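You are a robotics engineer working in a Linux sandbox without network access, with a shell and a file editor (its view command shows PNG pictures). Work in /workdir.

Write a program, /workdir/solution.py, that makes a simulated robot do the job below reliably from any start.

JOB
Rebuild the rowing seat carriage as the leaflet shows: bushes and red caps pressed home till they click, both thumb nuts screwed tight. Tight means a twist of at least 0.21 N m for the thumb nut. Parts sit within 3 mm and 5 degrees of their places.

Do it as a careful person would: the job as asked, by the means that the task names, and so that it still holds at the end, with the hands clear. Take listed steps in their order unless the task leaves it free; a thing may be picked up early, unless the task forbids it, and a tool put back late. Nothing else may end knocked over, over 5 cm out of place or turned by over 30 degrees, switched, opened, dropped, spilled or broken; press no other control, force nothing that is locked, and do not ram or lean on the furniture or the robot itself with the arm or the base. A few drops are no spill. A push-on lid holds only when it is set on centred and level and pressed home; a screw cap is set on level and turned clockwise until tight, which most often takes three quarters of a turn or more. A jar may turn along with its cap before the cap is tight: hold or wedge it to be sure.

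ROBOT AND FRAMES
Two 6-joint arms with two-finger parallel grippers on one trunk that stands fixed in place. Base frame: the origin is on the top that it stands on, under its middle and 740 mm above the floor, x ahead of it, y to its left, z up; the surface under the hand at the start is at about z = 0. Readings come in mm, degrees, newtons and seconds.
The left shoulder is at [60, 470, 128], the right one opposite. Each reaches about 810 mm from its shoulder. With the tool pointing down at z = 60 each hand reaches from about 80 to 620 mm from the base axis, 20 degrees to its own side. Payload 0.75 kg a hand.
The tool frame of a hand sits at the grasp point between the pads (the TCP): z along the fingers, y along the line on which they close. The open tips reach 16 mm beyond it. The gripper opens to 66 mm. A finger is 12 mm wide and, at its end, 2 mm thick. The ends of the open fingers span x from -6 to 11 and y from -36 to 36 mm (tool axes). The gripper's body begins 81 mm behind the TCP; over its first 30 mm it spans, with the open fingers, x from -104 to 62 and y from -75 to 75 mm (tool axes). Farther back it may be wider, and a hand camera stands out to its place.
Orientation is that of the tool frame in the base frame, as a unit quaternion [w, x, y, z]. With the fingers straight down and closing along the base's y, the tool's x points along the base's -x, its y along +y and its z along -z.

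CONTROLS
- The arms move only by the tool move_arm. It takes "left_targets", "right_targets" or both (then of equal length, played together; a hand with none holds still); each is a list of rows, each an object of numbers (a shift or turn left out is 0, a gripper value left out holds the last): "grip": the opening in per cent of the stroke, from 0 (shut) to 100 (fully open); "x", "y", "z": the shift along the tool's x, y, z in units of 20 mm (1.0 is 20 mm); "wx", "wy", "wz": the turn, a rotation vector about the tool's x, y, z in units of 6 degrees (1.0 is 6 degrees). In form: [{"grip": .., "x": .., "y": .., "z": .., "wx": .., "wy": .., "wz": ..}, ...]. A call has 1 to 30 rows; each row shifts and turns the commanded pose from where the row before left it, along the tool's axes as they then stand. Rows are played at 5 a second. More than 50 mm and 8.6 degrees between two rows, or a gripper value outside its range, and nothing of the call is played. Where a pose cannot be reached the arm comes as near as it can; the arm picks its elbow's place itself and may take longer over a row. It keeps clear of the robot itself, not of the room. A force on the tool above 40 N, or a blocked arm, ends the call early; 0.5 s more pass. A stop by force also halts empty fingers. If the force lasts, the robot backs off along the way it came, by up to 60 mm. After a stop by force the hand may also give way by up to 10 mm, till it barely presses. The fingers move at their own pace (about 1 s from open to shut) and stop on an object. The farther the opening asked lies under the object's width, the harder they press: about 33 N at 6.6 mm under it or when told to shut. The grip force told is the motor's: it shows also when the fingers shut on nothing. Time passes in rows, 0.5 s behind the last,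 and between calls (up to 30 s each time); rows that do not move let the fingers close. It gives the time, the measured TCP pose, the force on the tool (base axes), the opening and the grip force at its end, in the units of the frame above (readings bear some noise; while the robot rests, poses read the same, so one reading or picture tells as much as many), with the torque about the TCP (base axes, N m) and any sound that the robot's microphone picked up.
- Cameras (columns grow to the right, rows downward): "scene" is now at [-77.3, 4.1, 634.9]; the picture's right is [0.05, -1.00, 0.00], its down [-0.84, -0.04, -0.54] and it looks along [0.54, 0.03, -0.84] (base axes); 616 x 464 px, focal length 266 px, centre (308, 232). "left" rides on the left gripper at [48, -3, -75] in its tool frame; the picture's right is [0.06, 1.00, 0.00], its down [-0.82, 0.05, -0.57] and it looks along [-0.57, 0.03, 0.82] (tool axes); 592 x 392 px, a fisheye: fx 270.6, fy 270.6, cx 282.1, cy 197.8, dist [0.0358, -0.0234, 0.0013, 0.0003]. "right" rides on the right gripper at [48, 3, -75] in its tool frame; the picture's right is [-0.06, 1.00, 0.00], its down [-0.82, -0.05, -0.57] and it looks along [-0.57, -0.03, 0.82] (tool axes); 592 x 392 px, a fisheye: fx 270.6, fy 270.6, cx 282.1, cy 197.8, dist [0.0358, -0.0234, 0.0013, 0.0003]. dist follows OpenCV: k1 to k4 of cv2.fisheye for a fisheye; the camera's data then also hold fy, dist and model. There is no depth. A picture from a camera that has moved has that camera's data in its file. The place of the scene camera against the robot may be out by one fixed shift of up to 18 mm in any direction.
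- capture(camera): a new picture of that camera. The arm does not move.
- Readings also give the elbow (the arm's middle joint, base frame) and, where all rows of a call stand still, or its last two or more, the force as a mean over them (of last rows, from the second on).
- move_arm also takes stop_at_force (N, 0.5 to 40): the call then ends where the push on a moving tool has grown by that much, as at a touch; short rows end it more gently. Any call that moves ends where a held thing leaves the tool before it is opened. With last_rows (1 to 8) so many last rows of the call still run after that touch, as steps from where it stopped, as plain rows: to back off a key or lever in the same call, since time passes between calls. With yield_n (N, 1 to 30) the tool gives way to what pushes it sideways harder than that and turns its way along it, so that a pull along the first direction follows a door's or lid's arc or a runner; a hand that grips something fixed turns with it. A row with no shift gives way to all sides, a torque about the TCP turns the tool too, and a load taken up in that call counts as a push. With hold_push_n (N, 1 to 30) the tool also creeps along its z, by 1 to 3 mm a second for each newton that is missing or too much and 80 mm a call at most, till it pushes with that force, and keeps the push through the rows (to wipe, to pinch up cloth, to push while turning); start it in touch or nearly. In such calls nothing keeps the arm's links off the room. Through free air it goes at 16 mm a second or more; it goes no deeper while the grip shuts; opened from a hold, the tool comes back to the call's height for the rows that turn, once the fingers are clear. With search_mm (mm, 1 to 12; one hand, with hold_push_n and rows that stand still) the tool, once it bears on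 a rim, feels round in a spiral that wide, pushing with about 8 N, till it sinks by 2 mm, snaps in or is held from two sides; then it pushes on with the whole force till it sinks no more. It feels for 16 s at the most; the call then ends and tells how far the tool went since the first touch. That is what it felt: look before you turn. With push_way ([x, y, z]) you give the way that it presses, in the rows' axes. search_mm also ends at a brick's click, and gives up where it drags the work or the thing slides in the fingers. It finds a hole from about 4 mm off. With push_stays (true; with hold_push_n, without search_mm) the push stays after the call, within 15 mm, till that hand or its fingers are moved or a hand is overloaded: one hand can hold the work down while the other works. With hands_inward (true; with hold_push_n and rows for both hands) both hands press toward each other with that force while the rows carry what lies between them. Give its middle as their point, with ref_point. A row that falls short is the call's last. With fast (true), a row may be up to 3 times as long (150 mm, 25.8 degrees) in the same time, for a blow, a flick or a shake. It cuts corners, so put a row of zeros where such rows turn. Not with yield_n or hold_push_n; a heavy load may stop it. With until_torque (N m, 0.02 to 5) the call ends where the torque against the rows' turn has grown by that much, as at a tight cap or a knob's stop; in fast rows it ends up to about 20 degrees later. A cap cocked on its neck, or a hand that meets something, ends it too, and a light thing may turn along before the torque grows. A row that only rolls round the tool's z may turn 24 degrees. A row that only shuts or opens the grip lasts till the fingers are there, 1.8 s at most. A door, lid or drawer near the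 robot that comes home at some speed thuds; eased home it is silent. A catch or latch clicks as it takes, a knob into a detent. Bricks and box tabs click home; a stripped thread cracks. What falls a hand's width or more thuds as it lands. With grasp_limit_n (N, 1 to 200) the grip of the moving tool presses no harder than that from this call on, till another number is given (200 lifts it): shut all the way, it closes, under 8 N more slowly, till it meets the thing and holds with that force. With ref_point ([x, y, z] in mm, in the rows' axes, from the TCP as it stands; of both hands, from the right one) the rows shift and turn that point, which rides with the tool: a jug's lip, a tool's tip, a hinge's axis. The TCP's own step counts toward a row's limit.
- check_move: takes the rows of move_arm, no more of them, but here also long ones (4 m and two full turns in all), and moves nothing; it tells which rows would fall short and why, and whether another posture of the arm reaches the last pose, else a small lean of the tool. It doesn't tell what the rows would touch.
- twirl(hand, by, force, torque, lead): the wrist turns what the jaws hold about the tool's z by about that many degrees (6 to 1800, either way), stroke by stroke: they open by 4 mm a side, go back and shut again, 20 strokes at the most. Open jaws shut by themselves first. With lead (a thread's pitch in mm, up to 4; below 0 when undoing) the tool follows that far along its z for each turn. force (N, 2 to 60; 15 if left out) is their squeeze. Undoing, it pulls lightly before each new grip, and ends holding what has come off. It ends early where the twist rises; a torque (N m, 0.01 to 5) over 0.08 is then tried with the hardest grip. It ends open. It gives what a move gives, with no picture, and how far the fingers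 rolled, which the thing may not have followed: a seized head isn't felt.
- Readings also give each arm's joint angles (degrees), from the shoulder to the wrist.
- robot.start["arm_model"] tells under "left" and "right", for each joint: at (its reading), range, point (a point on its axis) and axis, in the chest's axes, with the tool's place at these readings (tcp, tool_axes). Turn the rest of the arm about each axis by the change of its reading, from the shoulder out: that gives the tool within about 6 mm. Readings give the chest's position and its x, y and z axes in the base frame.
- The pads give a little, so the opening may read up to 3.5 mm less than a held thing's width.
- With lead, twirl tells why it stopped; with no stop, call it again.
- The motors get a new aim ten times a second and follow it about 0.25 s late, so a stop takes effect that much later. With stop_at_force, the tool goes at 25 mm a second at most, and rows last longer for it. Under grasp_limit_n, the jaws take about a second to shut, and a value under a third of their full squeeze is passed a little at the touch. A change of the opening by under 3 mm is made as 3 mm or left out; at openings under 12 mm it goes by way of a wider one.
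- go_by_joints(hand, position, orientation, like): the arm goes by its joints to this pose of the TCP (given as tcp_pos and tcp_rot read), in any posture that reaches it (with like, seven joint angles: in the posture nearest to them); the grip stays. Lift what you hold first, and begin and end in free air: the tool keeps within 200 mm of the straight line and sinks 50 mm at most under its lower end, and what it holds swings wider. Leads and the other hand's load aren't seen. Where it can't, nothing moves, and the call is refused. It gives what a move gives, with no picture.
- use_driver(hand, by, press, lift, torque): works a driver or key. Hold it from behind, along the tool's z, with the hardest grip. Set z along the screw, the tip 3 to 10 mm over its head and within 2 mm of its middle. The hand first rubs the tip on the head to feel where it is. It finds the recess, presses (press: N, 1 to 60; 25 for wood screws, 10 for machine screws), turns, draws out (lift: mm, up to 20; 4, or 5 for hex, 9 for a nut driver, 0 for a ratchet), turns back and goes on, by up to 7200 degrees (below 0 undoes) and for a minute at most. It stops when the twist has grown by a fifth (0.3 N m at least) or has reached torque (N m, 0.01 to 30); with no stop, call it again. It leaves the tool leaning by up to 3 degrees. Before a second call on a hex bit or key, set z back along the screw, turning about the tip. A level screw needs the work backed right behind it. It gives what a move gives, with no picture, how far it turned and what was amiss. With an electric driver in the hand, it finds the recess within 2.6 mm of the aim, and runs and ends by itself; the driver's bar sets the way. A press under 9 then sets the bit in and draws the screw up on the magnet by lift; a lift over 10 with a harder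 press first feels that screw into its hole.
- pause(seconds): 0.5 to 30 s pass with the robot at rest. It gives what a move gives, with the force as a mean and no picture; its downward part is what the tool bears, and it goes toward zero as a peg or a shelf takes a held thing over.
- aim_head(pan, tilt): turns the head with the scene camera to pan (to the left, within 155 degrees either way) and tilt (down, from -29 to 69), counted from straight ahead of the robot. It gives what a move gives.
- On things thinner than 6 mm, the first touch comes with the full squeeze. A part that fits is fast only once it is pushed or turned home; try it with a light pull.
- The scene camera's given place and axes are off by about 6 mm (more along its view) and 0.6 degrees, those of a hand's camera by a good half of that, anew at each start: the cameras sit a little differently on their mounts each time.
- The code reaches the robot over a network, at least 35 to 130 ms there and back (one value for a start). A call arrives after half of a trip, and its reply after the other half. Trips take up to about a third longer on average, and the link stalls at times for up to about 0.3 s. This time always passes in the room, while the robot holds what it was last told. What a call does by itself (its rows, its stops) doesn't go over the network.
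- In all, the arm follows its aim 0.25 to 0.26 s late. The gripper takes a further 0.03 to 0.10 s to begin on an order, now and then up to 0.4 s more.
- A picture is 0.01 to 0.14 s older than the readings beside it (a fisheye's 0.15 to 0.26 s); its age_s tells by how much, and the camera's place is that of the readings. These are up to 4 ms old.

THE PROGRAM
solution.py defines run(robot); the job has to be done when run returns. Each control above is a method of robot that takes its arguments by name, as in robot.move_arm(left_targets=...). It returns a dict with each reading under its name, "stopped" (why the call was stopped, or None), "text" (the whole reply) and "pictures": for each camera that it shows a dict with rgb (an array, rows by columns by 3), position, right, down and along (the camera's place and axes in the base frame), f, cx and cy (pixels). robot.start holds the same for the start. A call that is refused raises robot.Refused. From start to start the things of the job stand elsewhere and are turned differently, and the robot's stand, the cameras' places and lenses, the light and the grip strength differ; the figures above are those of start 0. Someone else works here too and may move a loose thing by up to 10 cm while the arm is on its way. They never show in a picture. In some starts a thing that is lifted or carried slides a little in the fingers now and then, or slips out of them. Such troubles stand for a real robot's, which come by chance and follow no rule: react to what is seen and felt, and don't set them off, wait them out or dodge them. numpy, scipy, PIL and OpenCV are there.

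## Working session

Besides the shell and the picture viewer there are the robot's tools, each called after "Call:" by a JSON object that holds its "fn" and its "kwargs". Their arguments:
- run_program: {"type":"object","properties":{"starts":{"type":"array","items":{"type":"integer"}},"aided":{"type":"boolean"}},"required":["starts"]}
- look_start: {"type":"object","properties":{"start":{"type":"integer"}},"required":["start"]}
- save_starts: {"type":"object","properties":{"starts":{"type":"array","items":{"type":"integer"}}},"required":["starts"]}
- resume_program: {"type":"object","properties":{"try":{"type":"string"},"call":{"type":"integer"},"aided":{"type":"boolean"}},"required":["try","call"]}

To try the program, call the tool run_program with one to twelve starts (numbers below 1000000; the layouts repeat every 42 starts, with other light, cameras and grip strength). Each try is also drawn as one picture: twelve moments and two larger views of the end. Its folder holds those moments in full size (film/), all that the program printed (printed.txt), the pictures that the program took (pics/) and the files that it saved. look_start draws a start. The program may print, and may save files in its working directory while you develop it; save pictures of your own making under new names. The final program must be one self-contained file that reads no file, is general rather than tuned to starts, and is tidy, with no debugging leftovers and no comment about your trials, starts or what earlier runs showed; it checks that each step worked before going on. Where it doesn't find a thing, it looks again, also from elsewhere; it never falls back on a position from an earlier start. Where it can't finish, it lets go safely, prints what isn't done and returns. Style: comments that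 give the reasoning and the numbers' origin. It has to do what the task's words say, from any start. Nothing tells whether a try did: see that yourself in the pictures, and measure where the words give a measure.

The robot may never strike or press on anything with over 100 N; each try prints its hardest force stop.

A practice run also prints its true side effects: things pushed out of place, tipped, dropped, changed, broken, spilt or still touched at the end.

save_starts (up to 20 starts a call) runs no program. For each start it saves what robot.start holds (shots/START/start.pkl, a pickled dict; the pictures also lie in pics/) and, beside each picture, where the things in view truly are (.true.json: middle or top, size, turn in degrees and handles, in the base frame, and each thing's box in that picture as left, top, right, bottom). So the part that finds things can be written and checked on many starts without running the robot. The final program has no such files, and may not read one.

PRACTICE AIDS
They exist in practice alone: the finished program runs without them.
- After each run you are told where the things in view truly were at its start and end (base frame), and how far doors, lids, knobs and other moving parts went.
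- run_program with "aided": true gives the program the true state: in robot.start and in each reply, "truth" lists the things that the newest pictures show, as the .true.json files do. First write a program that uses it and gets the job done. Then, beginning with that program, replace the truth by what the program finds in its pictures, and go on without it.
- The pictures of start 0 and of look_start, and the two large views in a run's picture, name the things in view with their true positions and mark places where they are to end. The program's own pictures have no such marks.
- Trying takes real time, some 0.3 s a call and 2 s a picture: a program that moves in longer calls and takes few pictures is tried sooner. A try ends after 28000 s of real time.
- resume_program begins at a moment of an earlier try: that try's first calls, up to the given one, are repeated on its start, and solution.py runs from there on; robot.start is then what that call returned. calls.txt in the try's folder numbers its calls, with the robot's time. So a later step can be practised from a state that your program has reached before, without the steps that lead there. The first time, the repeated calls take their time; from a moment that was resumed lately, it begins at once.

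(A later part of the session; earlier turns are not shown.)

```bash
cd /workdir; cat src/10_base.py src/40_things.py src/45_parts.py
```

```text
"""Rebuild the rowing seat carriage as its leaflet shows."""
import re
from collections import namedtuple
from contextlib import suppress
from copy import copy
from functools import cache, cached_property
from itertools import combinations, product, repeat

import cv2
import numpy as np
from scipy.spatial.transform import Rotation

X, Y, Z = np.eye(3)


# ------------------------------------------------------------------ geometry
# Lengths are in mm and angles in degrees. A pose is a 4 x 4 matrix; a step is
# six numbers, a shift and a rotation vector, both in the parent's axes.

def turn(vector):
    return cv2.Rodrigues(np.radians(vector, dtype=float))[0]


def turn_of(axes):
    return np.degrees(cv2.Rodrigues(np.ascontiguousarray(axes))[0].ravel())


def pose(position=(0, 0, 0), axes=np.eye(3)):
    result = np.eye(4)
    result[:3, :3], result[:3, 3] = axes, position
    return result


def invert(place):
    return pose(-place[:3, 3] @ place[:3, :3], place[:3, :3].T)


def carry(place, points):
    return np.asarray(points, float) @ place[:3, :3].T + place[:3, 3]


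def nudge(place, step):
    return pose(place[:3, 3] + step[:3], turn(step[3:]) @ place[:3, :3])


def shifted(place, shift):
    return pose(place[:3, 3] + shift, place[:3, :3])


def step_to(goal, place):
    return np.r_[goal[:3, 3] - place[:3, 3], turn_of(goal[:3, :3] @ place[:3, :3].T)]


def length(vector):
    return np.linalg.norm(vector, axis=-1)


def unit(vector):
    return vector / (length(vector)[..., None] + 1e-12)


def heading(vector):
    return np.degrees(np.arctan2(vector[1], vector[0]))


def wrap(angle):
    return (angle + 180) % 360 - 180


def off_upright(axis):
    return np.degrees(np.arccos(np.clip(axis[2], -1, 1)))


def ramp(value, zero, one):
    return np.clip((value - zero) / (one - zero), 0, 1)


def spokes(count):
    """Level unit vectors, evenly spread round the circle."""
    angle = np.arange(count) * 2 * np.pi / count
    return np.c_[np.cos(angle), np.sin(angle), 0 * angle]


def slopes(place_of, state):
    """How the pose place_of(state) changes with each entry of the state."""
    here = place_of(state)
    return np.array([step_to(place_of(state + d), here) for d in 0.05 * np.eye(len(state))]).T / 0.05


class Trouble(Exception):
    """A step cannot be done as things stand."""


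# ------------------------------------------------------------------ shapes
# Each has a hull of points, and tells the signed distance of points given in its own axes.

class Box:
    def __init__(self, low, high):
        self.low, self.high = np.array(low, float), np.array(high, float)
        self.hull = np.array(list(product(*zip(self.low, self.high))))

    def distance(self, points):
        beyond = np.maximum(self.low - points, points - self.high)
        return length(np.maximum(beyond, 0)) + np.minimum(beyond.max(-1), 0)


class Post:
    def __init__(self, radius, height):
        self.radius, self.height = radius, height
        self.hull = np.vstack([radius * spokes(10) + z * Z for z in (0, height)])

    def distance(self, points):
        beyond = np.stack([length(points[..., :2]) - self.radius, abs(points[..., 2] - self.height / 2) - self.height / 2], -1)
        return length(np.maximum(beyond, 0)) + np.minimum(beyond.max(-1), 0)


# ------------------------------------------------------------------ the frame
# Sizes were measured in close pictures. The frame's axes: origin on the table under
# its middle, x toward the side of the thick axles, y along its length.

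DECK = 28.0                                     # top of the frame's plate
DECK_HALF = np.array([59.6, 95.6])              # where grey meets the tray's wood
TRAY_HALF = np.array([73.0, 109.0])
# A part whose underside is below "smooth" is 13 mm past its pin's last shoulder, and can no longer cock on it.
Pin = namedtuple("Pin", "x y radius top smooth")
AXLES = [Pin(13.5, side * 70.0, 6.0, 101.5, 74.0) for side in (1, -1)]
THIN_PINS = [Pin(-36.5, side * 36.0, 4.0, 104.5, 86.0) for side in (1, -1)]
ALL_PINS = Pin(0.0, 0.0, 0.0, 104.5, 98.0)      # the side plate goes over all four at once


def rectangle(half, height):
    corners = np.array([[1, 1], [-1, 1], [-1, -1], [1, -1], [1, 1]]) * half
    return joined([straight([*a, height], [*b, height], [*unit(a + b), 0]) for a, b in zip(corners, corners[1:])])


DECK_EDGES = rectangle(DECK_HALF, DECK)

# The part of the table that the arms can reach, as a grid of 4 mm cells.
CELL = 4.0
CORNER = np.array([-120.0, -640.0])
GROUND = np.stack(np.meshgrid(*map(np.arange, CORNER, [760, 640], [CELL] * 2), [0.0], indexing="ij"), -1)[:, :, 0]
FROM_SHOULDER = np.hypot(GROUND[..., 0] - 60, abs(GROUND[..., 1]) - 470)
UNDER_ARMS = (FROM_SHOULDER < 112) | ((GROUND[..., 0] < 30) & (abs(GROUND[..., 1]) > 390))    # their feet and clamps
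IN_REACH = (FROM_SHOULDER < 730) & (abs(GROUND[..., 1]) < 560) & ~UNDER_ARMS


def cells_of(points):
    cells = np.clip(((points[..., :2] - CORNER) / CELL).round().astype(int), 0, np.array(GROUND.shape[:2]) - 1)
    return cells[..., 0], cells[..., 1]


def greyness(view):
    return ramp(-view.tones[..., :2].sum(-1), 0.12, 0.3)


def brownness(view):
    return ramp(view.tones[..., 0], 0.04, 0.14) * ramp(view.tones[..., 1], -0.1, 0)


def best_rectangle(layers, yaws):
    """Place and yaw of the best match of (map, half size, rim only, weight) layers on the grid."""
    offsets = np.stack(np.mgrid[-35:36, -35:36], -1) * CELL
    best = -np.inf, None, None
    for yaw in yaws:
        local, score = abs(offsets @ turn(Z * yaw)[:2, :2]), 0
        for image, half, rim, weight in layers:
            inside = (half - local).min(-1)
            kernel = ((inside > 0) & (inside < (rim or np.inf))).astype(np.float32)
            score = score + weight * cv2.filter2D(image, -1, kernel / kernel.sum(), borderType=cv2.BORDER_CONSTANT)
        cell = np.unravel_index(score.argmax(), score.shape)
        if score[cell] > best[0]:
            best = score[cell], GROUND[cell][:2], yaw
    return best


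def spot_frame(view):
    """Rough place and yaw of the frame: a grey plate in a brown rim. None if there is none."""
    pixels = view.project(GROUND + Z * DECK)
    grey, brown = sample(greyness(view), pixels), sample(brownness(view), pixels)
    score, place, yaw = best_rectangle([(grey, DECK_HALF, 0, 1), (brown - grey, TRAY_HALF, 13, 1)], range(-90, 90, 6))
    return np.r_[place, yaw] if score > 1.0 else None


# ------------------------------------------------------------------ the round parts

class Kind(Post):
    """A kind of round part. Its axes: origin in the middle of its underside, z up its bore.

    profile lists (radius, height) from within the bore, over the underside, up the outside and in over the top.
    holds tells how high the fingertips take it when it stands upright and, unless both ends are alike,
    upside down. side is how far its axis is off upright when it lies, flutes the depth of a knob's eight hollows.
    mark tells its ends apart: two radii, and the log ratio of their lightness on its top and on its underside.
    """

    burden = 1.0    # the factor by which its weight adds to an arm's sag

    def __init__(self, name, tint, holds, profile, side=90.0, flutes=0.0, mark=None):
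        self.name, self.tint, self.holds, self.side, self.flutes, self.mark = name, tint, holds, side, flutes, mark
        self.profile = np.array(profile, float)
        super().__init__(*self.profile.max(0))
        self.outside = self.profile[self.profile[:, 1].argmin() + 1:self.profile[:, 1].argmax() + 1]
        self.reversible = len(holds) == 1
        self.widths = 2 * (self.outside[:, 0].min() + 0.8), 2 * self.radius
        self.opening = 2 * self.radius + 12     # of the fingers that are to take it
        self.mesh = self.fluted(self.profile[:, :1], spokes(48))[..., None] * spokes(48) + self.profile[:, None, 1:] * Z
        self.round_way = np.roll(self.mesh, -1, 1) - self.mesh
        self.rims = self.mesh + self.round_way / 2
        self.normals = unit(np.cross(self.round_way[1:] + self.round_way[:-1], np.diff(self.rims, axis=0)))

    def fluted(self, radius, points):
        """A radius of the profile, less the knob's hollow in the direction of these points."""
        wave = np.sin(4 * np.arctan2(points[..., 1], points[..., 0]))
        return radius - self.flutes * wave ** 2 * (radius > 10)

    def attitudes(self, spacing):
        """The axes with which it can rest on the table: upright, upside down, and lying at headings this far apart."""
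        lying = [turn(Z * yaw) @ turn(Y * self.side) for yaw in range(0, 180 if self.reversible else 360, spacing)]
        return [np.eye(3)] + [turn(Y * 180)] * (not self.reversible) + lying

    def rise(self, axis):
        """How high its middle is above the surface on which it rests with this axis."""
        return (self.profile[:, 0] * length(axis[:2]) - (self.profile[:, 1] - self.height / 2) * axis[2]).max()

    def contains(self, points):
        """Whether points lie well within the part's material."""
        radius = self.fluted(np.interp(points[..., 2], self.outside[:, 1], self.outside[:, 0], 0, 0), points)
        off_axis, off_middle = length(points[..., :2]), abs(points[..., 2] - self.height / 2)
        return (off_axis < radius - 0.2) & (off_axis > self.profile[-1, 0] + 0.3) & (off_middle < self.height / 2 - 0.9)

    def edges(self, place):
        """The outline and the dark mouth of the bore, for a camera in which the part has this pose."""
        eye = invert(place)[:3, 3]
        facing = ((eye - self.rims[:-1]) * self.normals).sum(-1) > 0
        folds = facing[:-1] != facing[1:]
        folds[0] = facing[1]
        if self.profile[-1, 0] > 0:
            folds[-1] = facing[-2]
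        found = [Edges(self.rims[1:-1][folds], unit(self.round_way[1:-1][folds]),
                       (self.normals[:-1] + self.normals[1:])[folds])]
        for i, j in np.argwhere((facing != np.roll(facing, 1, 1)) & (np.diff(self.profile[:, 1]) > 3)[:, None]):
            found.append(straight(self.mesh[i, j], self.mesh[i + 1, j],
                                  self.normals[i, j] + self.normals[i, j - 1], 2.5, 1))
        edges = joined(found)
        toward = edges.points[:, None] + np.geomspace(1, 60, 24)[:, None] * unit(eye - edges.points)[:, None]
        return Edges(*(part[~self.contains(toward).any(1)] for part in edges))


def bored(low_bore, outside, high_bore=0.0):
    """A profile from its outside and its bores; their mouths have a chamfer of 0.8 mm."""
    top = outside[-1][1]
    mouth = [(high_bore + 0.8, top), (high_bore, top - 0.8), (high_bore, top - 2)] if high_bore else [(0, top)]
    return [(low_bore, 2), (low_bore, 0.8), (low_bore + 0.8, 0), *outside, *mouth]


def tube(outer, bore, height):
    return bored(bore, [(outer - 0.8, 0), (outer, 0.8), (outer, height - 0.8), (outer - 0.8, height)], bore)


RING = Kind("spacer ring", "black", [1.5], tube(11, 6.5, 8))
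SEAT_ROLLER = Kind("seat roller", "white", [28, 28],
                   bored(6.5, [(24.2, 0), (24.8, 0.8), (23, 6), (23, 44), (24.8, 49), (24.2, 49.7)], 9.9),
                   mark=(8.3, 14, -0.5, 0.1))
BUSH = Kind("bronze bush", "bronze", [9, 8.5],
            bored(6.5, [(8.2, 0), (9, 0.8), (9, 12), (13.3, 12.01), (14, 12.7), (14, 15.3), (13.3, 16)], 6.5), side=67)
GUIDE_ROLLER = Kind("guide roller", "blue", [7], tube(16, 4.5, 22))
SLEEVE = Kind("spacer sleeve", "black", [22], tube(8, 4.5, 40))
NUT = Kind("thumb nut", "black", [13, 1.5],
           bored(3.4, [(8, 0), (8, 8.5), (15.35, 13.4), (15.35, 23.9), (14.2, 25)]), side=66, flutes=1.43,
           mark=(5.7, 11.5, 0, 0.66))
CAP = Kind("push cap", "red", [4, 4], bored(4, [(9, 0), (9, 13.5), (6.5, 16)]), mark=(2, 5.8, 0, -0.7))
KINDS = [RING, SEAT_ROLLER, BUSH, GUIDE_ROLLER, SLEEVE, NUT, CAP]


def likeness(view, tint):
    """From 0 to 1, how much each pixel has a part's colour."""
    red, yellow, light = cv2.split(view.tones)
    warm = red + yellow
    if tint == "grey":
        return greyness(view) * ramp(light, -1.3, -0.9)
    if tint == "blue":
        return ramp(-warm, 0.55, 0.95)
    if tint == "red":
        return ramp(red, 0.2, 0.45) * ramp(red - yellow, 0.2, 0.45)
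    if tint == "bronze":
        return ramp(yellow + 0.3 * np.clip(-light, 0, 1), 0.2, 0.45) * ramp(yellow - red, -0.15, 0)
    if tint == "white":
        return ramp(0.2 * light - warm, 0.1, 0.25) * ramp(light, -0.55, -0.2) * ramp(-warm, 1.0, 0.8)
    return ramp(-light - 0.6 * np.clip(warm, -0.5, 0.5), 0.35, 0.75) * ramp(abs(warm + 0.15), 0.75, 0.55)


def match(view, like, kind, middles, axis=Z):
    """How well a part would fit the picture at each of these places: its colour within, and not without."""
    sight = middles - view.pose[:3, 3]
    # The margin is a pixel, or the change in size that 8 mm of error in range would make.
    margin = np.maximum(1.1 * length(sight) / view.focal[0], 1 + 8 * kind.radius / length(sight) / 2)[:, None, None]
    across = unit(np.cross(sight, axis + 1e-3 * X))
    ways = (spokes(14)[:, :1] * across[:, None] + spokes(14)[:, 1:2] * np.cross(across, unit(sight))[:, None])
    along = ways @ axis
    radial = ways - along[..., None] * axis
    profile = kind.outside - [0, kind.height / 2]
    extreme = profile[(length(radial)[..., None] * profile[:, 0] + along[..., None] * profile[:, 1]).argmax(-1)]
    rim = extreme[..., :1] * unit(radial) + extreme[..., 1:] * axis
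    rim, ways = (np.hstack([a, (a + np.roll(a, 1, 1)) / 2]) for a in (rim, ways))
    inner, outer, around = (view.project(middles[:, None] + rim + k * margin * ways) for k in (-1, 1, 3))
    seen = sample(view.usable, inner) * sample(view.usable, outer)
    contrast = ((sample(like, inner) - sample(like, outer)) * seen).sum(1) / np.maximum(seen.sum(1), 20)
    # Parts rest on the table or the frame; their drawings in the leaflet and the things in the rack do not.
    return contrast * np.maximum(ramp(sample(view.table, around).mean(1), 0, 0.4), middles[:, 2] > DECK)


def spot(view, kind, ground, attitudes, least=0.35):
    """Parts of this kind that rest on the ground points with one of these sets of axes, as (score, pose)."""
    like = likeness(view, kind.tint)
    rough = cv2.dilate(like * view.usable, np.ones((5, 5)))
    rises = [kind.rise(axes[:, 2]) * Z for axes in attitudes]
    probes = view.project(ground[:, None] + 0.8 * kind.height * Z + 0.7 * kind.radius * spokes(4))
    likely = sample(rough, probes).mean(1) > 0.5
    if len(attitudes) > 1:
        likely |= sample(rough, view.project(ground + rises[-1])) > 0.5
    # The leaflet, the floor and the robot are large patches of white or black; no part lies in the midst of one.
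    wide = view.project(ground[:, None] + rises[0] + (kind.radius + kind.height / 2 + 8) * spokes(8))
    ground = ground[likely & (sample(like, wide).mean(1) < 0.6)]
    if not len(ground):
        return []
    scores = np.hstack([[match(view, like, kind, chunk + rise, axes[:, 2]) for axes, rise in zip(attitudes, rises)]
                        for chunk in np.array_split(ground, len(ground) // 2000 + 1)])
    fine = np.stack(np.meshgrid(*[np.arange(-3, 3.1, 0.75)] * 2, [0]), -1).reshape(-1, 3)
    found = []
    while scores.max() > 0.5 * least and len(found) < 8:
        near = length(ground - ground[scores.max(0).argmax()]) < 1.2 * kind.radius + 8
        options = []
        for row in {0, *np.argsort(-scores[:, near].max(1))[:4]}:
            axes, middles = attitudes[row], ground[near][scores[row, near].argmax()] + rises[row] + fine
            refined = match(view, like, kind, middles, axes[:, 2])
            options.append((refined.max(), pose(middles[refined.argmax()] - axes[:, 2] * kind.height / 2, axes)))
        found.append(max(options, key=lambda option: option[0]))
        scores[:, near] = -1
    return [(score, place) for score, place in found if score > least]


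def wrong_end(view, eye, kind, place):
    """Whether the end that a camera at the pose eye sees is not the one that the part's pose says it is.

    A seat roller shows its dark counterbore on top; underneath, a nut shows its steel hub and a cap its hole.
    """
    sight = unit(carry(invert(place), eye[:3, 3]) - Z * kind.height / 2)[2]
    if kind.mark is None or abs(sight) < 0.6:
        return False
    *radii, top, underside = kind.mark
    rings = (carry(invert(eye) @ place, radius * spokes(16) + (sight > 0) * kind.height * Z) for radius in radii)
    inner, outer = (np.median(sample(view.tones[..., 2], view.pixels(ring))) for ring in rings)
    return (abs(inner - outer - top) < abs(inner - outer - underside)) != (sight > 0)


def fit_part(view, eye, part, spread, pivot=None, reaches=(7, 5, 3, 2)):
    """Refine a part's pose for a camera at the pose eye. Gives the pose and the share of its edges that fit.

    The pose is uncertain by this spread of steps, which turn about the pivot or else the part's middle.
    """
    kind, centre = part.kind, pose(part.middle if pivot is None else pivot)
    held = invert(centre) @ part.place
    mean, cov = np.zeros(6), np.diag(np.square(spread, dtype=float))
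    # A knob's flutes repeat every 45 degrees, so it is tried at three turns.
    turns = [np.r_[0, 0, 0, yaw * part.axis] for yaw in ((0, -15, 15) if kind.flutes else (0,))]

    def place_of(step):
        return invert(eye) @ nudge(centre, step) @ held

    def best_from(start):
        return max((fit_edges(view, kind.edges, place_of, mean, cov, (*reaches[2:], 1.5), state=start + step)
                    for step in turns), key=merit)

    def merit(fit):
        return fit.share - 0.01 * np.square(fit.state / (np.array(spread) + 0.1)).sum()

    fit = best_from(mean)
    if fit.share < 0.8:
        start = search_edges(view, kind.edges(place_of(mean)), place_of, mean, cov, likeness(view, kind.tint), reaches)
        fit = max(fit, best_from(start), key=merit)
    keep("part", view, eye=eye, kind=kind.name, place=part.place, spread=spread, pivot=pivot, result=eye @ place_of(fit.state), share=fit.share)  #DEV
    return eye @ place_of(fit.state), fit.share * min(fit.count / 20, 1)
```

```bash
cd /workdir; cat src/50_room.py src/47_plate.py
```

```text
# ------------------------------------------------------------------ what stands where

class Part:
    """A part, its pose, and how well it last matched a picture."""

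    def __init__(self, kind, place, score=1.0, close=False):
        self.kind, self.place, self.score = kind, place, score
        self.close = close          # whether a hand's camera has just seen it
        self.sure = score > 0.68    # whether it has ever matched as only real parts do
        self.ends_known = False     # whether it is certain which end is its top

    @property
    def middle(self):
        return carry(self.place, Z * self.kind.height / 2)

    @property
    def axis(self):
        return self.place[:3, 2]

    @property
    def lies(self):
        return abs(self.axis[2]) < 0.8

    @property
    def shape(self):
        return ROUGH_PLATE if self.kind is PLATE and not self.close else self.kind

    def continues(self, old):
        """Take over what is known from an earlier sight of this part."""
        self.sure |= old.sure
        if old.ends_known and abs(self.axis @ old.axis) > 0.85:
            self.place, self.ends_known = self.place if self.axis @ old.axis > 0 else self.end_for_end(), True

    def end_for_end(self):
        """The pose of a round part that rests in the same place with its ends swapped."""
        return self.turned(180 * (Z if self.lies else self.place[:3, 0]))

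    def turned(self, vector):
        """The part's pose after a turn about its middle."""
        axes = turn(vector) @ self.place[:3, :3]
        return pose(self.middle - axes[:, 2] * self.kind.height / 2, axes)

    def resting(self, axes, eye):
        """The pose in which a round part would rest with these axes, and be seen from the eye where it is seen now."""
        sight, up = self.middle - eye, self.kind.rise(axes[:, 2]) - self.kind.rise(self.axis)
        return pose(self.middle + sight * up / sight[2] - axes[:, 2] * self.kind.height / 2, axes)


class Room:
    """The loose parts, the work so far, and a map of how high anything else on the table may be."""

    LEVEL = 5.0
    CEILING = 300.0
    # The robot's own body, with the 8 mm by which it keeps clear of itself: the scene camera's mast,
    # which leans back over the table, and the feet of the arms.
    BODY = [(pose(), Post(51, 45)), (pose(), Post(38, 95)), (pose([8, 0, 0], turn(Y * -8)), Post(27, 620)),
            *((pose([60, y, 0]), foot) for y in (470, -470) for foot in (Post(110, 78), Post(52, 160)))]

    def __init__(self, belief):
        self.belief = belief
        self.fitted = []        # Parts, in the frame's axes
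        self.upset = set()      # the kinds of which a part may have fallen over
        self.unseen = np.ones(GROUND.shape[:2], bool)       # the cells where no view has shown the table
        self.clutter = np.zeros(GROUND.shape[:2], bool)     # the large patches of them: leaflets and racks
        self.clear()

    def clear(self):
        self.loose = []         # Parts, in the base's axes
        self.heights = np.full(GROUND.shape[:2], self.CEILING)
        self.field = None

    @property
    def lid(self):
        """The side plate once it is fitted, else None."""
        return next((part for part in self.fitted if part.kind is PLATE), None)

    def on_frame(self, skip=None):
        """Pose and shape of the pins and the parts that show on them, but for one pin with its stack."""
        floor = self.lid.place[2, 3] if self.lid else DECK
        things = [(pose([pin.x, pin.y, floor]), Post(pin.radius, pin.top - floor)) for pin in AXLES + THIN_PINS]
        things += [(part.place, part.kind) for part in self.fitted if part is not self.lid and part.place[2, 3] >= floor]
        return [(self.belief.frame() @ place, shape) for place, shape in things
                if not isinstance(skip, Pin) or length(place[:2, 3] - skip[:2]) > 1]

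    def things(self, skip=None):
        """Pose and shape of all that has a model, but for one loose part or one pin. Doubtful parts are left to the map."""
        frame = self.belief.frame()
        things = [*self.BODY, (frame, Box([*-TRAY_HALF, 0], [*TRAY_HALF, DECK])), *self.on_frame(skip)]
        if self.lid:
            things += [(frame, Box([*-PLATE.half, 0], [*PLATE.half, self.lid.place[2, 3]])), (frame @ self.lid.place, PLATE)]
        return things + [(part.place, part.shape) for part in self.loose if part is not skip and part.sure]

    @staticmethod
    def silhouettes(view, things):
        """For each of these things, pixels whose hull it fills. What reaches right up to the lens is left out."""
        hulls = [carry(place, shape.hull) for place, shape in things]
        return [view.project((points[:, None] + points) / 2).reshape(-1, 2) for points in hulls
                if (carry(invert(view.pose), points)[:, 2] > 30).all()]

    def carve(self, view, reach=np.inf, doubt=3):
        """Lower the map wherever this view sees the table through the air above a cell.

        doubt is how far, in pixels, the view's aim may be off.
        """
        table = (cv2.GaussianBlur(view.table, (0, 0), 0.8) > 0.4).astype(np.uint8)
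        if self.field is None:
            self.find_edges_of_table(view, table)
        # What has a model of its own is not mapped.
        for pixels in self.silhouettes(view, self.things()):
            hull = cv2.convexHull(pixels.astype(np.int32))
            cv2.fillConvexPoly(table, hull, 1)
            cv2.polylines(table, [hull], True, 1, 2 * doubt + 4)
        table = cv2.morphologyEx(table, cv2.MORPH_CLOSE, np.ones((3, 3)))
        table = cv2.erode(table * view.usable, disc(doubt))
        cells = np.nonzero((self.heights > 0) & (length(GROUND - view.pose[:3, 3]) < reach))
        points, heights = GROUND[cells], self.heights[cells]
        for level in np.arange(0, min(self.CEILING, view.pose[2, 3] - 20), self.LEVEL):
            open_cells = np.flatnonzero(heights > level)
            if len(open_cells):
                heights[open_cells[sample(table, view.project(points[open_cells] + Z * level)) > 0.5]] = level
        self.heights[cells] = heights
        if self.field is None:
            self.lean_leaflet()
        self.find_clutter()
        layers = [np.full(self.heights.shape, 99, np.float32)]
        for level in np.arange(0, self.CEILING + 1, self.LEVEL):
            free = (self.heights <= level).astype(np.uint8)
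            outside, inside = (np.minimum(cv2.distanceTransform(mask, cv2.DIST_L2, 3), 25) for mask in (free, 1 - free))
            aside = CELL * (outside - inside)
            layers.append(np.minimum(np.clip(aside, -20, 99), np.maximum(layers[-1], -self.LEVEL) + self.LEVEL))
        self.field = np.array(layers[1:])

    def find_edges_of_table(self, view, table):
        """The table stands square to the robot, against a wall, and runs on to the left. The floor is no obstacle."""
        wood = cv2.morphologyEx((sample(table, view.project(GROUND)) > 0).astype(np.uint8), cv2.MORPH_OPEN, np.ones((7, 7)))
        x, y = (np.ma.array(GROUND[..., axis], mask=wood == 0) for axis in (0, 1))
        # The arms and the leaflets hide up to two thirds of an edge.
        near, self.wall, right = (np.percentile(ends.compressed(), share)
                                  for ends, share in ((x.min(0), 20), (x.max(0), 85), (y.min(1), 20)))
        self.top = (x.data > near + 20) & (x.data < self.wall - 20) & (y.data > right + 20)
        self.heights[~self.top] = 0

    def lean_leaflet(self):
        """The leaflet behind the frame leans back by 30 degrees, which no view from the front can show."""
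        offset = GROUND - self.belief.frame()[:3, 3]
        tall = (self.heights > 100) & (offset[..., 0] > TRAY_HALF[0]) & (abs(offset[..., 1]) < 300)
        self.heights[tall] = np.minimum(self.heights, 5 + 2 * CELL * np.cumsum(tall, 0))[tall]

    def find_clutter(self):
        """The largest part with its shadow covers some 8000 square mm of the table; the other job's rack, twice that."""
        self.unseen &= (self.heights > 0) | ~self.top
        solid = cv2.morphologyEx((self.unseen & self.top).astype(np.uint8), cv2.MORPH_OPEN, disc(3))
        _, labels, sizes, _ = cv2.connectedComponentsWithStats(solid)
        self.clutter = (sizes[labels, cv2.CC_STAT_AREA] * CELL ** 2 > 10000) & (solid > 0)

    def clearance(self, points, skip=None):
        """Distance of each point from everything but the table, up to 40 mm."""
        levels = np.clip(points[..., 2] // self.LEVEL, 0, len(self.field) - 1).astype(int)
        above = np.maximum(points[..., 2] - self.CEILING, 0)
        least = np.minimum(self.field[(levels, *cells_of(points))] + above, 40)
        # What lies to the left of the map is unknown, and is treated like the wall.
        least = np.minimum(least, ([self.wall, GROUND[0, -1, 1]] - points[..., :2]).min(-1))
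        low, high = points.reshape(-1, 3).min(0) - 40, points.reshape(-1, 3).max(0) + 40
        for place, shape in self.things(skip):
            hull = carry(place, shape.hull)
            if (hull.max(0) > low).all() and (hull.min(0) < high).all():
                least = np.minimum(least, shape.distance(carry(invert(place), points)))
        return least

    def on_table(self, points):
        """Whether points lie well within the table's edge, and not in the clutter."""
        return (self.top & IN_REACH & ~self.clutter)[cells_of(points)]

    def spare(self, kind):
        return (1 if kind is PLATE else 2) - sum(part.kind is kind for part in self.fitted)

    def find_parts(self, view, reach):
        """The loose round parts that this view shows within reach of the camera."""
        eye = view.pose[:3, 3]
        ground = GROUND[(length(GROUND - eye) < reach) & IN_REACH]
        offset = abs(carry(invert(self.belief.frame()), ground)[:, :2])
        on_tray = (offset < TRAY_HALF - 2).all(1)
        ground[on_tray, 2] = DECK
        if self.lid:
            ground[(offset < PLATE.half).all(1), 2] = self.lid.place[2, 3] + PLATE.thickness
        view = view.without(self.silhouettes(view, self.on_frame()))
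        found = []
        for kind in filter(self.spare, KINDS):
            attitudes, where = (kind.attitudes(15), ground) if kind in self.upset else ([np.eye(3)], ground[~on_tray])
            for score, place in spot(view, kind, where, attitudes):
                # A match in the clutter is most likely a drawing or belongs to the other job; a white one
                # on the frame is most likely its glare.
                glare = kind is SEAT_ROLLER and Part(kind, place).middle[2] > DECK
                score *= 0.55 if glare or self.clutter[cells_of(place[:3, 3])] else 1
                found.append(Part(kind, place, score, length(place[:3, 3] - eye) < 230))
        # Of two matches in one place, or on one spot of the picture, the better one holds.
        seen, rest = [], view.without([])
        for part in sorted(found, key=lambda part: -part.score):
            apart = all(length(part.middle[:2] - other.middle[:2]) > part.kind.radius + other.kind.radius for other in seen)
            if apart and sample(rest.usable - view.usable, view.project([part.middle]))[0] > -0.5:
                seen.append(part)
                rest.cover(view.project(carry(part.place, part.kind.hull)), 1)
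        return seen

    def notice(self, view, reach=np.inf):
        """Bring the list of loose parts up to date. A part leaves it only for a better match, or for the bare table."""
        seen = self.find_parts(view, reach)
        plates = [part for part in self.loose if part.kind is PLATE]
        known = []
        for old in (part for part in self.loose if part.kind is not PLATE):
            old.close = False
            rivals = [part for part in seen
                      if length(part.middle[:2] - old.middle[:2]) < (30 if part.kind is old.kind else 18)]
            again = next((part for part in rivals if part.kind is old.kind), None)
            around = old.middle + np.vstack([radius * spokes(8) for radius in (0.7 * old.kind.radius, old.kind.radius + 6)])
            if again:
                again.continues(old)
            elif sample(view.table, view.project(around)).mean() < 0.9 and all(part.score < old.score for part in rivals):
                known.append(old)
                seen = [part for part in seen if part not in rivals]
        self.loose = plates + seen + known


# ------------------------------------------------------------------ the side plate

class Plate:
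    """The side plate. Its axes: origin in the middle of its underside, x toward the flange, y along its length."""

    name, tint, flutes, mark, burden = "side plate", "grey", 0, None, 1.45
    half = np.array([59.0, 95.0])
    thickness, height, hole = 4.0, 22.0, 4.4
    widths, opening = (thickness, thickness), 17.0

    def __init__(self):
        self.boxes = [Box([*-self.half, 0], [*self.half, self.thickness]),
                      Box([self.half[0] - self.thickness, -self.half[1], 0], [*self.half, self.height])]
        sheet = np.array(list(product(np.linspace(-1, 1, 7), np.linspace(-1, 1, 11), [0]))) * [*self.half, 0]
        self.hull = np.vstack([sheet, sheet[-11:] + self.height * Z])

    def distance(self, points):
        return np.minimum(*(box.distance(points) for box in self.boxes))

    def edges(self, place):
        """The outline and the holes, for a camera in which the plate has this pose."""
        eye, ring = invert(place)[:3, 3], spokes(14)
        found = [Edges([pin.x, pin.y, self.thickness] + self.hole * ring, np.cross(Z, ring), -ring)
                 for pin in AXLES + THIN_PINS]
        for box in self.boxes:
            for start, end in combinations(box.hull, 2):
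                # Of the two faces that meet in an edge of the outline, one is seen and one is not.
                faces = np.where(start == box.high, 1, -1) * (start == end)
                if abs(faces).sum() == 2 and ((eye - start) * faces > 0).sum() == 1 and length(end - start) > 5:
                    found.append(straight(start, end, faces, 6, 3.5))
        edges = joined(found)
        hidden = np.zeros(len(edges.points), bool)
        for box in self.boxes:
            entry, leave = np.sort([(end - edges.points) / (eye - edges.points + 1e-9) for end in (box.low, box.high)], 0)
            hidden |= np.maximum(entry.max(1), 0.002) < leave.min(1)
        return Edges(*(part[~hidden] for part in edges))


PLATE = Plate()
# Seen only from afar, the plate may have its flange on either side and lean on something.
ROUGH_PLATE = Box([*-PLATE.half - 8, -10], [*PLATE.half + 8, 45])


def spot_plate(view, where):
    """Rough place and yaw of a grey sheet with wood all round it, within the cells 'where'. None if there is none."""
    pixels = view.project(GROUND + 12 * Z)
    grey = sample(likeness(view, PLATE.tint) * view.usable, pixels) * where
    wood = sample(np.maximum(view.table, brownness(view)) * view.usable, pixels)
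    score, place, yaw = best_rectangle([(grey - wood, PLATE.half, 0, 1), (wood - grey, PLATE.half + 18, 16, 1)],
                                       range(-90, 90, 6))
    return pose([*place, 9], turn(Z * yaw)) if score > 0.6 else None
```

```bash
cd /workdir; cat src/30_arm.py
```

```text
# ------------------------------------------------------------------ the gripper

STROKE = 66.0
TIP = 16.4      # the fingertips' reach beyond the TCP
PAD_X = 2.5     # the middle of a fingertip's width, along the tool's x

# Sections through a finger, measured in the hand cameras' pictures: z, the span in x,
# and how far its inner and outer face lie outside half the opening.
FINGER = np.array([[TIP, -2, 8, 0, 2.5], [-25, -17, 18, 4, 20], [-44, -25, 26, 6, 27],
                   [-58, -27, 25, 7, 28], [-81, -22, 22, 7, 28]])


def finger_corners(width, side):
    return np.array([[x, side * (width / 2 + y), z]
                     for z, *spans in FINGER for x in spans[:2] for y in spans[2:]])


@cache
def gripper_points(width):
    """Points on the fingers and the gripper's body, dense enough that no pin fits between them."""
    points = []
    for z in np.arange(TIP, -81, -7.5):
        x0, x1, inner, outer = (np.interp(-z, -FINGER[:, 0], FINGER[:, column]) for column in range(1, 5))
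        points += [[x, side * (width / 2 + y), z] for side in (-1, 1)
                   for x in np.linspace(x0, x1, int((x1 - x0) / 13) + 2)
                   for y in np.linspace(inner, outer, int((outer - inner) / 13) + 2)]
    # The rail, the two cameras and the wrist.
    for xs, ys, zs in (((-22, 0, 22), np.linspace(-75, 75, 7), (-81, -111)), ((38, 62), (-15, 15), (-68, -100)),
                       ((-104, -80, -55), (-35, 0, 35), (-92, -135)), ((-40, 40), (-40, 40), (-160, -220))):
        points += [[x, y, z] for x in xs for y in ys for z in zs]
    return np.array(points, float)


def leaning(yaw, tilt=0.0):
    """Tool axes for fingers that point down, tilted toward the heading yaw, and close across it."""
    return turn(Z * yaw) @ turn(Y * (180 - tilt))


def finger_edges(width):
    """The sharp edges of both fingers that stand out against the table in the hand's camera."""
    edges = []
    for side in (-1, 1):
        near, far, root, back, knuckle = (
            [x, side * (width / 2 + y), z] for x, y, z in
            [(7.69, -0.1, 16.44), (-1.94, -0.14, 16.44), (-24.95, 6.27, -46.7),
             (7.69, 2.32, 16.44), (14.81, 17.33, -18.8)])
        edges += [straight(near, far, -side * Y, 1.8), straight(far, root, -side * Y),
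                  straight(back, knuckle, X + side * Y, 2.8)]
    return joined(edges)


def nominal_mount(hand):
    """Pose of a hand's camera in the tool frame: the stated one, with its usual decimals."""
    side = 1 if hand == "right" else -1
    axes = np.array([[-0.0597 * side, 0.9982, -0.0002 * side], [-0.8168, -0.0489 * side, -0.5748],
                     [-0.5738, -0.0342 * side, 0.8183]]).T
    return pose([48, 2.9 * side, -74.7], Rotation.from_matrix(axes).as_matrix())


# ------------------------------------------------------------------ the arms

def read_pose(reading, hand):
    w, x, y, z = reading[hand + "_tcp_rot"]
    return pose(reading[hand + "_tcp_pos"], Rotation.from_quat([x, y, z, w]).as_matrix())


class Chain:
    """Kinematics of one arm, elbow up.

    Its angles: azimuth, the upper arm's lean from the vertical, elbow, forearm
    roll, wrist pitch, tool roll.
    """

    NEAR = 90.0     # the wrist keeps this far from the shoulder's upright axis, where the azimuth would flip

    def __init__(self, start, hand):
        model = {key: np.array(value, float) for key, value in start["arm_model"][hand].items()}
        real = model["range"][:, 1] > model["range"][:, 0]
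        points, axes = model["point"][real] + start["chest position"], model["axis"][real]
        tcp = model["tcp"] + start["chest position"]
        self.shoulder = points[1]
        self.upper, self.fore, self.hand = length(np.diff([*points[[1, 2, 4]], tcp], axis=0))
        angles = self.angles(pose(tcp, model["tool_axes"].T))
        across = turn(Z * angles[0]) @ Y
        own_axes = [Z, across, across, points[4] - points[2], across, tcp - points[4]]
        signs = np.sign((axes * own_axes).sum(1))
        ends = angles[:, None] + signs[:, None] * (model["range"][real] - model["at"][real, None])
        self.low, self.high = ends.min(1), ends.max(1)
        # Stay clear of the stretched elbow and the straight wrist, where small moves need large turns,
        # and leave the tool some roll for corrections.
        self.low[2], self.low[4] = 17, 12
        self.low[5], self.high[5] = -166, 166

    def links(self, angles):
        """The elbow's and the wrist's place, and the tool's axes."""
        forearm = turn(Z * angles[0]) @ turn(Y * (angles[1] + angles[2]))
        elbow = self.shoulder + self.upper * (forearm @ turn(-Y * angles[2]))[:, 2]
        return (elbow, elbow + self.fore * forearm[:, 2],
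                forearm @ turn(Z * angles[3]) @ turn(Y * angles[4]) @ turn(Z * angles[5]))

    def pose(self, angles):
        _, wrist, axes = self.links(angles)
        return pose(wrist + self.hand * axes[:, 2], axes)

    def angles(self, tool):
        """The angles for a pose; out of reach, the arm is stretched toward it."""
        wrist = tool[:3, 3] - self.hand * tool[:3, 2] - self.shoulder
        cosine = (wrist @ wrist - self.upper ** 2 - self.fore ** 2) / (2 * self.upper * self.fore)
        elbow = np.arccos(np.clip(cosine, -1, 1))
        lean = (np.arctan2(length(wrist[:2]), wrist[2])
                - np.arctan2(self.fore * np.sin(elbow), self.upper + self.fore * np.cos(elbow)))
        azimuth, lean, elbow = heading(wrist), np.degrees(lean), np.degrees(elbow)
        rest = (turn(Z * azimuth) @ turn(Y * (lean + elbow))).T @ tool[:3, :3]
        return np.array([azimuth, lean, elbow, heading(rest[:2, 2]), off_upright(rest[:, 2]),
                         heading([-rest[2, 0], rest[2, 1]])])

    def drawn_in(self, tool):
        """The level shift along the arm that brings a pose within reach."""
        wrist = tool[:3, 3] - self.hand * tool[:3, 2] - self.shoulder
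        reach = (self.upper + self.fore) * np.cos(np.radians(self.low[2] / 2 + 1.5))
        out = length(wrist[:2])
        return unit(wrist * [1, 1, 0]) * (np.clip(out, self.NEAR + 15, np.sqrt(max(reach ** 2 - wrist[2] ** 2, 4e4))) - out)

    def slack(self, angles):
        """The least distance of any joint from the end of its range, with 4 mm of the wrist's way as a degree."""
        out = np.sin(np.radians(np.cumsum(angles[1:3]))) @ [self.upper, self.fore]
        return min(*(angles - self.low), *(self.high - angles), (out - self.NEAR) / 4)

    def levers(self, angles):
        """The tool's level distance from the shoulder and the elbow, in 500 and 300 mm."""
        upper, fore, hand = np.sin(np.radians(np.cumsum(angles[[1, 2, 4]]))) * [self.upper, self.fore, self.hand]
        return np.array([(upper + fore + hand) / 500, (fore + hand) / 300])


class Belief:
    """One Gaussian belief about the frame's place and about the errors of arms and cameras."""

    # The spread of each quantity before anything is seen, from the robot's description.
    SHARED = {"frame": [30, 30, 8], "scene": [9, 9, 11, 0.6, 0.6, 0.6]}
    PER_ARM = {"joints": [1.5, 2, 2, 2.5, 2.5, 2.5], "base": [3, 3, 3, 0.2, 0.2, 0], "sag": [0.5, 0.5],
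               "play": [0.1] * 6, "mount": [2.7, 2.1, 3.5, 0.3, 0.3, 0.3], "drift": [0.6] * 3 + [0.2] * 3}

    def __init__(self):
        spreads = dict(self.SHARED)
        spreads.update({(hand, name): spread for hand in ("left", "right") for name, spread in self.PER_ARM.items()})
        ends = np.cumsum([len(spread) for spread in spreads.values()])
        self.at = {key: slice(end - len(spread), end) for (key, spread), end in zip(spreads.items(), ends)}
        self.spread = np.concatenate(list(spreads.values())).astype(float)
        self.mean, self.cov = np.zeros(ends[-1]), np.diag(self.spread ** 2)

    def forget(self, key, kept):
        """Let a quantity fade back toward its prior."""
        at = self.at[key]
        self.mean[at] *= kept
        self.cov[at] *= kept
        self.cov[:, at] *= kept
        self.cov[at, at] += np.diag((1 - kept ** 2) * self.spread[at] ** 2)

    def loosen(self, key, spread):
        self.cov[self.at[key], self.at[key]] += np.diag(np.square(spread))

    def frame(self, state=None):
        x, y, yaw = (self.mean if state is None else state)[self.at["frame"]]
        return pose([x, y, 0], turn(Z * yaw))


class Arm:
    """One arm: where its tool truly is, and how to bring it somewhere despite sag and friction."""

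    # A joint comes to rest short of its command by about this much friction, and gravity
    # adds this much at the shoulder and the elbow for each unit of Chain.levers.
    FRICTION = np.array([0.3, 0.72, 0.45, 0.16, 0.09, 0.25])
    SAG = np.array([1.3, 0.48])
    LEAST = np.array([0.04, 0.12, 0.04, 0.03, 0.03, 0.1])   # smaller moves of a joint are left out
    LEAN = 1.3          # how far the tool may lean so that a large joint need not move

    def __init__(self, robot, hand, belief):
        self.robot, self.hand, self.belief = robot, hand, belief
        self.chain, self.mount0 = Chain(robot.start, hand), nominal_mount(hand)
        self.stated_mount = invert(read_pose(robot.start, hand)) @ View(robot.start["pictures"][hand]).pose
        self.reading = robot.start
        self.clicked = False                    # whether a click was heard since this was last cleared
        self.angles = self.chain.angles(read_pose(robot.start, hand))
        self.command = read_pose(robot.start, hand)     # the commanded pose, which rows are relative to,
        self.sure = False                               # and whether it is known exactly
        self.way = np.zeros(6)                  # the way in which each joint moved last
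        # Each joint's lag as (offset, friction), refined from where its moves end.
        self.lag = np.c_[np.zeros(6), self.FRICTION]
        self.lag_cov = np.array([np.diag([0.15 ** 2, (0.3 * band) ** 2]) for band in self.FRICTION])
        self.bias = np.zeros((2, 6))            # what is left of the lag in the present posture, for either way
        self.barred = []                        # tool poses at which the robot would not go on
        self.load = None                        # the Part in the fingers, in the tool's axes

    @property
    def width(self):
        return self.reading[self.hand + "_width"]

    @property
    def twist(self):
        """The torque with which the tool turns its load clockwise."""
        return -read_pose(self.reading, self.hand)[:3, 2] @ self.reading[self.hand + "_torque"]

    @property
    def focus(self):
        """The point of the tool that has to be exact: the held part's underside, or else the fingertips."""
        return TIP * Z if self.load is None else self.load.place[:3, 3]

    def tool(self, angles=None, state=None):
        """The tool's true pose when the joints read these angles."""
        angles = self.angles if angles is None else angles
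        state = self.belief.mean if state is None else state
        joints, base, sag, play, drift = (state[self.belief.at[self.hand, name]]
                                          for name in ("joints", "base", "sag", "play", "drift"))
        true = angles + joints + play * self.way
        true[1:3] += sag * self.chain.levers(angles)
        foot = pose(self.chain.shoulder)
        return nudge(nudge(foot, base) @ invert(foot) @ self.chain.pose(true), drift)

    def mount(self, state=None):
        return nudge(self.mount0, (self.belief.mean if state is None else state)[self.belief.at[self.hand, "mount"]])

    def camera(self, state=None):
        return self.tool(state=state) @ self.mount(state)

    def solve(self, goal, rounds=4):
        """The joint readings at which the tool truly has this pose."""
        angles = self.chain.angles(goal)
        for _ in range(rounds):
            angles = self.chain.angles(goal @ invert(self.tool(angles)) @ self.chain.pose(angles))
        return angles

    def note(self, reading):
        angles = self.chain.angles(read_pose(reading, self.hand))
        change = angles - self.angles
        # What the model leaves unexplained changes over some 20 degrees of the large joints.
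        self.belief.forget((self.hand, "drift"), 0.97 * np.exp(-length(change / [20, 20, 20, 40, 40, 90])))
        self.reading, self.angles = reading, angles
        self.clicked |= bool(re.search(r"heard:.*(snap|click)", reading["text"]))

    def dragging(self, angles):
        """The way and strength of each joint's friction. The shoulder's grows with its load."""
        return self.way * [1, self.chain.levers(angles)[0], 1, 1, 1, 1]

    def trailing(self, angles):
        """How far the joints come to rest beyond their commands."""
        lag = np.where(self.way > 0, *self.bias) + self.lag[:, 0] - self.dragging(angles) * self.lag[:, 1]
        lag[1:3] += self.SAG * self.chain.levers(angles) * (1 if self.load is None else self.load.kind.burden)
        return lag

    def jump(self, angles):
        """Go by the joints, which also makes the commanded pose known."""
        self.way = np.where(abs(angles - self.angles) > 0.7, np.sign(angles - self.angles), 0)
        self.bias[:] = 0
        goal = self.chain.pose(angles - self.trailing(angles))
        x, y, z, w = Rotation.from_matrix(goal[:3, :3]).as_quat()
        try:
            self.note(self.robot.go_by_joints(hand=self.hand, position=goal[:3, 3].tolist(), orientation=[w, x, y, z],
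                                              like=list(self.reading[self.hand + "_joint angles"])))
            self.command, self.sure = goal, not self.reading["stopped"]
        except self.robot.Refused:
            say("   jump refused", angles)  #DEV
            self.sure = False

    def lose_command(self):
        """After a stop or a push of its own, the robot commands about what holds the arm where it is."""
        self.way, self.bias = np.zeros(6), np.zeros((2, 6))
        self.command, self.sure = self.chain.pose(self.angles - self.trailing(self.angles)), False

    def rows_to(self, goal):
        """Rows that take the command to this pose; a row may hold 50 mm and 8.6 degrees."""
        step = step_to(goal, self.command)
        count = int(max(length(step[:3]) / 49, length(step[3:]) / 8.4)) + 1
        rows = []
        for _ in range(count):
            own = (step.reshape(2, 3) / count) @ self.command[:3, :3] / [[20], [6]]
            rows.append(dict(zip(("x", "y", "z", "wx", "wy", "wz"), own.ravel().tolist())))
            self.command = nudge(self.command, step / count)
        return rows

    def play(self, rows, **options):
        """Send rows, 30 at a time; True if all were played."""
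        for first in range(0, len(rows), 30):
            self.note(self.robot.move_arm(**{self.hand + "_targets": rows[first:first + 30]}, **options))
            if "out of reach" in self.reading["text"]:
                self.lose_command()
                # A single row is the last of its call anyway.
                if len(rows) > 1:
                    self.barred.append(self.tool())
                    raise Trouble("the arm is in its own way")
            if self.reading["stopped"] or "hold_push_n" in options:
                self.lose_command()
            if self.reading["stopped"]:
                return False
        return True

    def follow(self, path, opening=None, **options):
        """Move the joints through these readings, one a row, and let them settle. True if nothing stopped them."""
        rows, line, at = [], [self.command], self.angles
        aim = self.chain.angles(self.command)
        for angles in path:
            moves = abs(angles - at) > self.LEAST
            self.way, at = np.where(moves, np.sign(angles - at), self.way), np.where(moves, angles, at)
            aim = np.where(moves, at - self.trailing(at), aim)
            rows += self.rows_to(self.chain.pose(aim))
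            line += [nudge(line[-1], t * step_to(self.command, line[-1])) for t in np.linspace(0.2, 1, 5)]
        rows.append({})
        if opening is not None:
            rows[0]["grip"] = float(np.clip(100 * opening / STROKE, 0, 100))
        way = self.way
        played = self.play(rows, **options)
        if not played and "row's line" in self.reading["stopped"]:
            # After a touch the command goes back along its line until the tool barely presses.
            self.way = way
            barely = self.chain.pose(self.angles - self.trailing(self.angles))
            self.command = min(line, key=lambda command: length(command[:3, 3] - barely[:3, 3]))
        return played

    def learn_lag(self, before, wanted):
        """Kalman update of each joint's lag from where it came to rest after a clear move through free air."""
        for joint in np.flatnonzero(((wanted - before) * self.way > 1) & (wanted[2] > 35)):
            effect = np.array([1, -self.dragging(wanted)[joint]])
            gain = self.lag_cov[joint] @ effect
            gain /= effect @ gain + (0.1 + 0.25 * self.FRICTION[joint]) ** 2
            self.lag[joint] += gain * np.clip(self.angles[joint] - wanted[joint], -0.5, 0.5)
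            self.lag_cov[joint] += 0.02 ** 2 * np.diag([1, 0.2]) - np.outer(gain, effect @ self.lag_cov[joint])

    def swing(self, stations, **options):
        """Move through joint readings, evenly in between, with a soft start and stop."""
        stations = np.array([self.angles, *stations])
        self.bias[:] = 0
        cost = [0.0]
        for a, b in zip(stations, stations[1:]):
            shift = length(np.diff([self.chain.pose(a + t * (b - a))[:3, 3] for t in (0, 0.5, 1)], axis=0)).sum()
            spin = length(step_to(self.chain.pose(b), self.chain.pose(a))[3:])
            cost.append(cost[-1] + max(shift / 40, spin / 7.5, abs(b - a).max() / 7.5, 1e-3))
        times = np.linspace(0, 1, int(cost[-1]) + 4)[1:]
        done = np.cumsum(np.minimum(np.minimum(np.arange(len(times)), np.arange(len(times))[::-1]) + 0.5, 2))
        path = np.array([np.interp(done / done[-1] * cost[-1], cost, joint) for joint in stations.T]).T
        played = self.follow(path, **options)
        if played and self.sure:
            self.learn_lag(path[-4:][0], path[-1])
        return played

    def spared(self, angles, last, leans):
        """Readings that put the focus where these do, but leave azimuth and elbow as they last were.

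        The large joints stick and then slip by some millimetres; the wrist does not. It makes up for them
        as long as that leans the tool by no more than the given degrees.
        """
        moves = slopes(lambda angles: self.chain.pose(angles) @ pose(self.focus), angles)
        kept, large, others = [0, 1, 2, 5], [0, 2], [1, 3, 4, 5]
        changes = np.eye(6)[:, large]
        changes[others] = -np.linalg.lstsq(moves[np.ix_(kept, others)], moves[np.ix_(kept, large)])[0]
        most = leans / np.maximum(length((moves[3:] @ changes).T), abs(changes).max(0) / 3)
        return angles + changes @ np.clip((last - angles)[large], -most, most)

    def slide(self, goal, pace=15.0, leans=(LEAN, LEAN), **options):
        """Move the tool straight to a true pose, at most pace mm a row. True if nothing stopped it."""
        here, path = self.tool(), [self.angles]
        step = step_to(goal, here)
        count = int(max(length(step[:3]) / pace, length(step[3:]) / 5)) + 2
        done = np.cumsum(np.r_[np.ones(count - 1), 0.4])
        for t in done / done[-1]:
            path.append(self.spared(self.solve(nudge(here, step * t)), path[-1], np.array(leans)))
        played = self.follow(path[1:], **options)
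        if played:
            # What a large joint misses is mostly friction, and holds for that way alone. What the wrist
            # misses is partly sag, and tells nothing when it may touch something.
            telling = np.array([self.way > 0, self.way < 0], float)
            telling[:, 3:] = np.maximum(telling[:, 3:], 0.4) * ("stop_at_force" not in options)
            moved = abs(path[-1] - path[0]) > self.LEAST
            self.bias += telling * moved * np.clip(0.7 * (self.angles - path[-1]), -1, 1)
        return played

    def roll(self, by, pace=24.0, **options):
        """Turn the last joint alone, by at most pace degrees a row. True if nothing stopped it."""
        count = int(abs(by) / pace) + 1
        self.command, self.way[5] = self.command @ pose(axes=turn(Z * by)), np.sign(by)
        return self.play([{"wz": by / count / 6}] * count, **options)

    def picture(self):
        """A view from this hand's camera, with the fingers marked as hiding the room."""
        view = View(self.robot.capture(camera=self.hand)["pictures"][self.hand])
        # The arm creeps on a little after a move; the picture tells the readings that go with it.
        self.angles = self.chain.angles(view.pose @ invert(self.stated_mount))
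        view.pose = self.camera()
        for side in (-1, 1):
            corners = finger_corners(self.width, side)[:-4]
            between = (corners[:, None] + corners[None]) / 2
            pixels = view.pixels(carry(invert(self.mount()), between.reshape(-1, 3)))
            # The fingers' roots and the gripper's body fill the picture's lower corners.
            view.cover(np.vstack([pixels, view.centre + [side * 300, 200], [pixels[pixels[:, 1].argmax(), 0], 400]]))
        return view

    def find_fingers(self, picture):
        """Learn how the camera sits on the hand from the fingers in its picture."""
        view, edges, belief = View(picture), finger_edges(self.width), self.belief

        def place_of(state):
            return invert(self.mount(state))

        dark = -np.log(view.rgb.mean(-1) + 25)
        start = search_edges(view, edges, place_of, belief.mean, belief.cov, dark, (5, 4, 3, 2))
        fit = fit_edges(view, lambda _: edges, place_of, belief.mean, belief.cov, (4, 3, 2, 1.5), to_lighter, start)
        if fit.share > 0.6:
            belief.mean, belief.cov = fit.state, fit.cov
        return fit.share > 0.6
```

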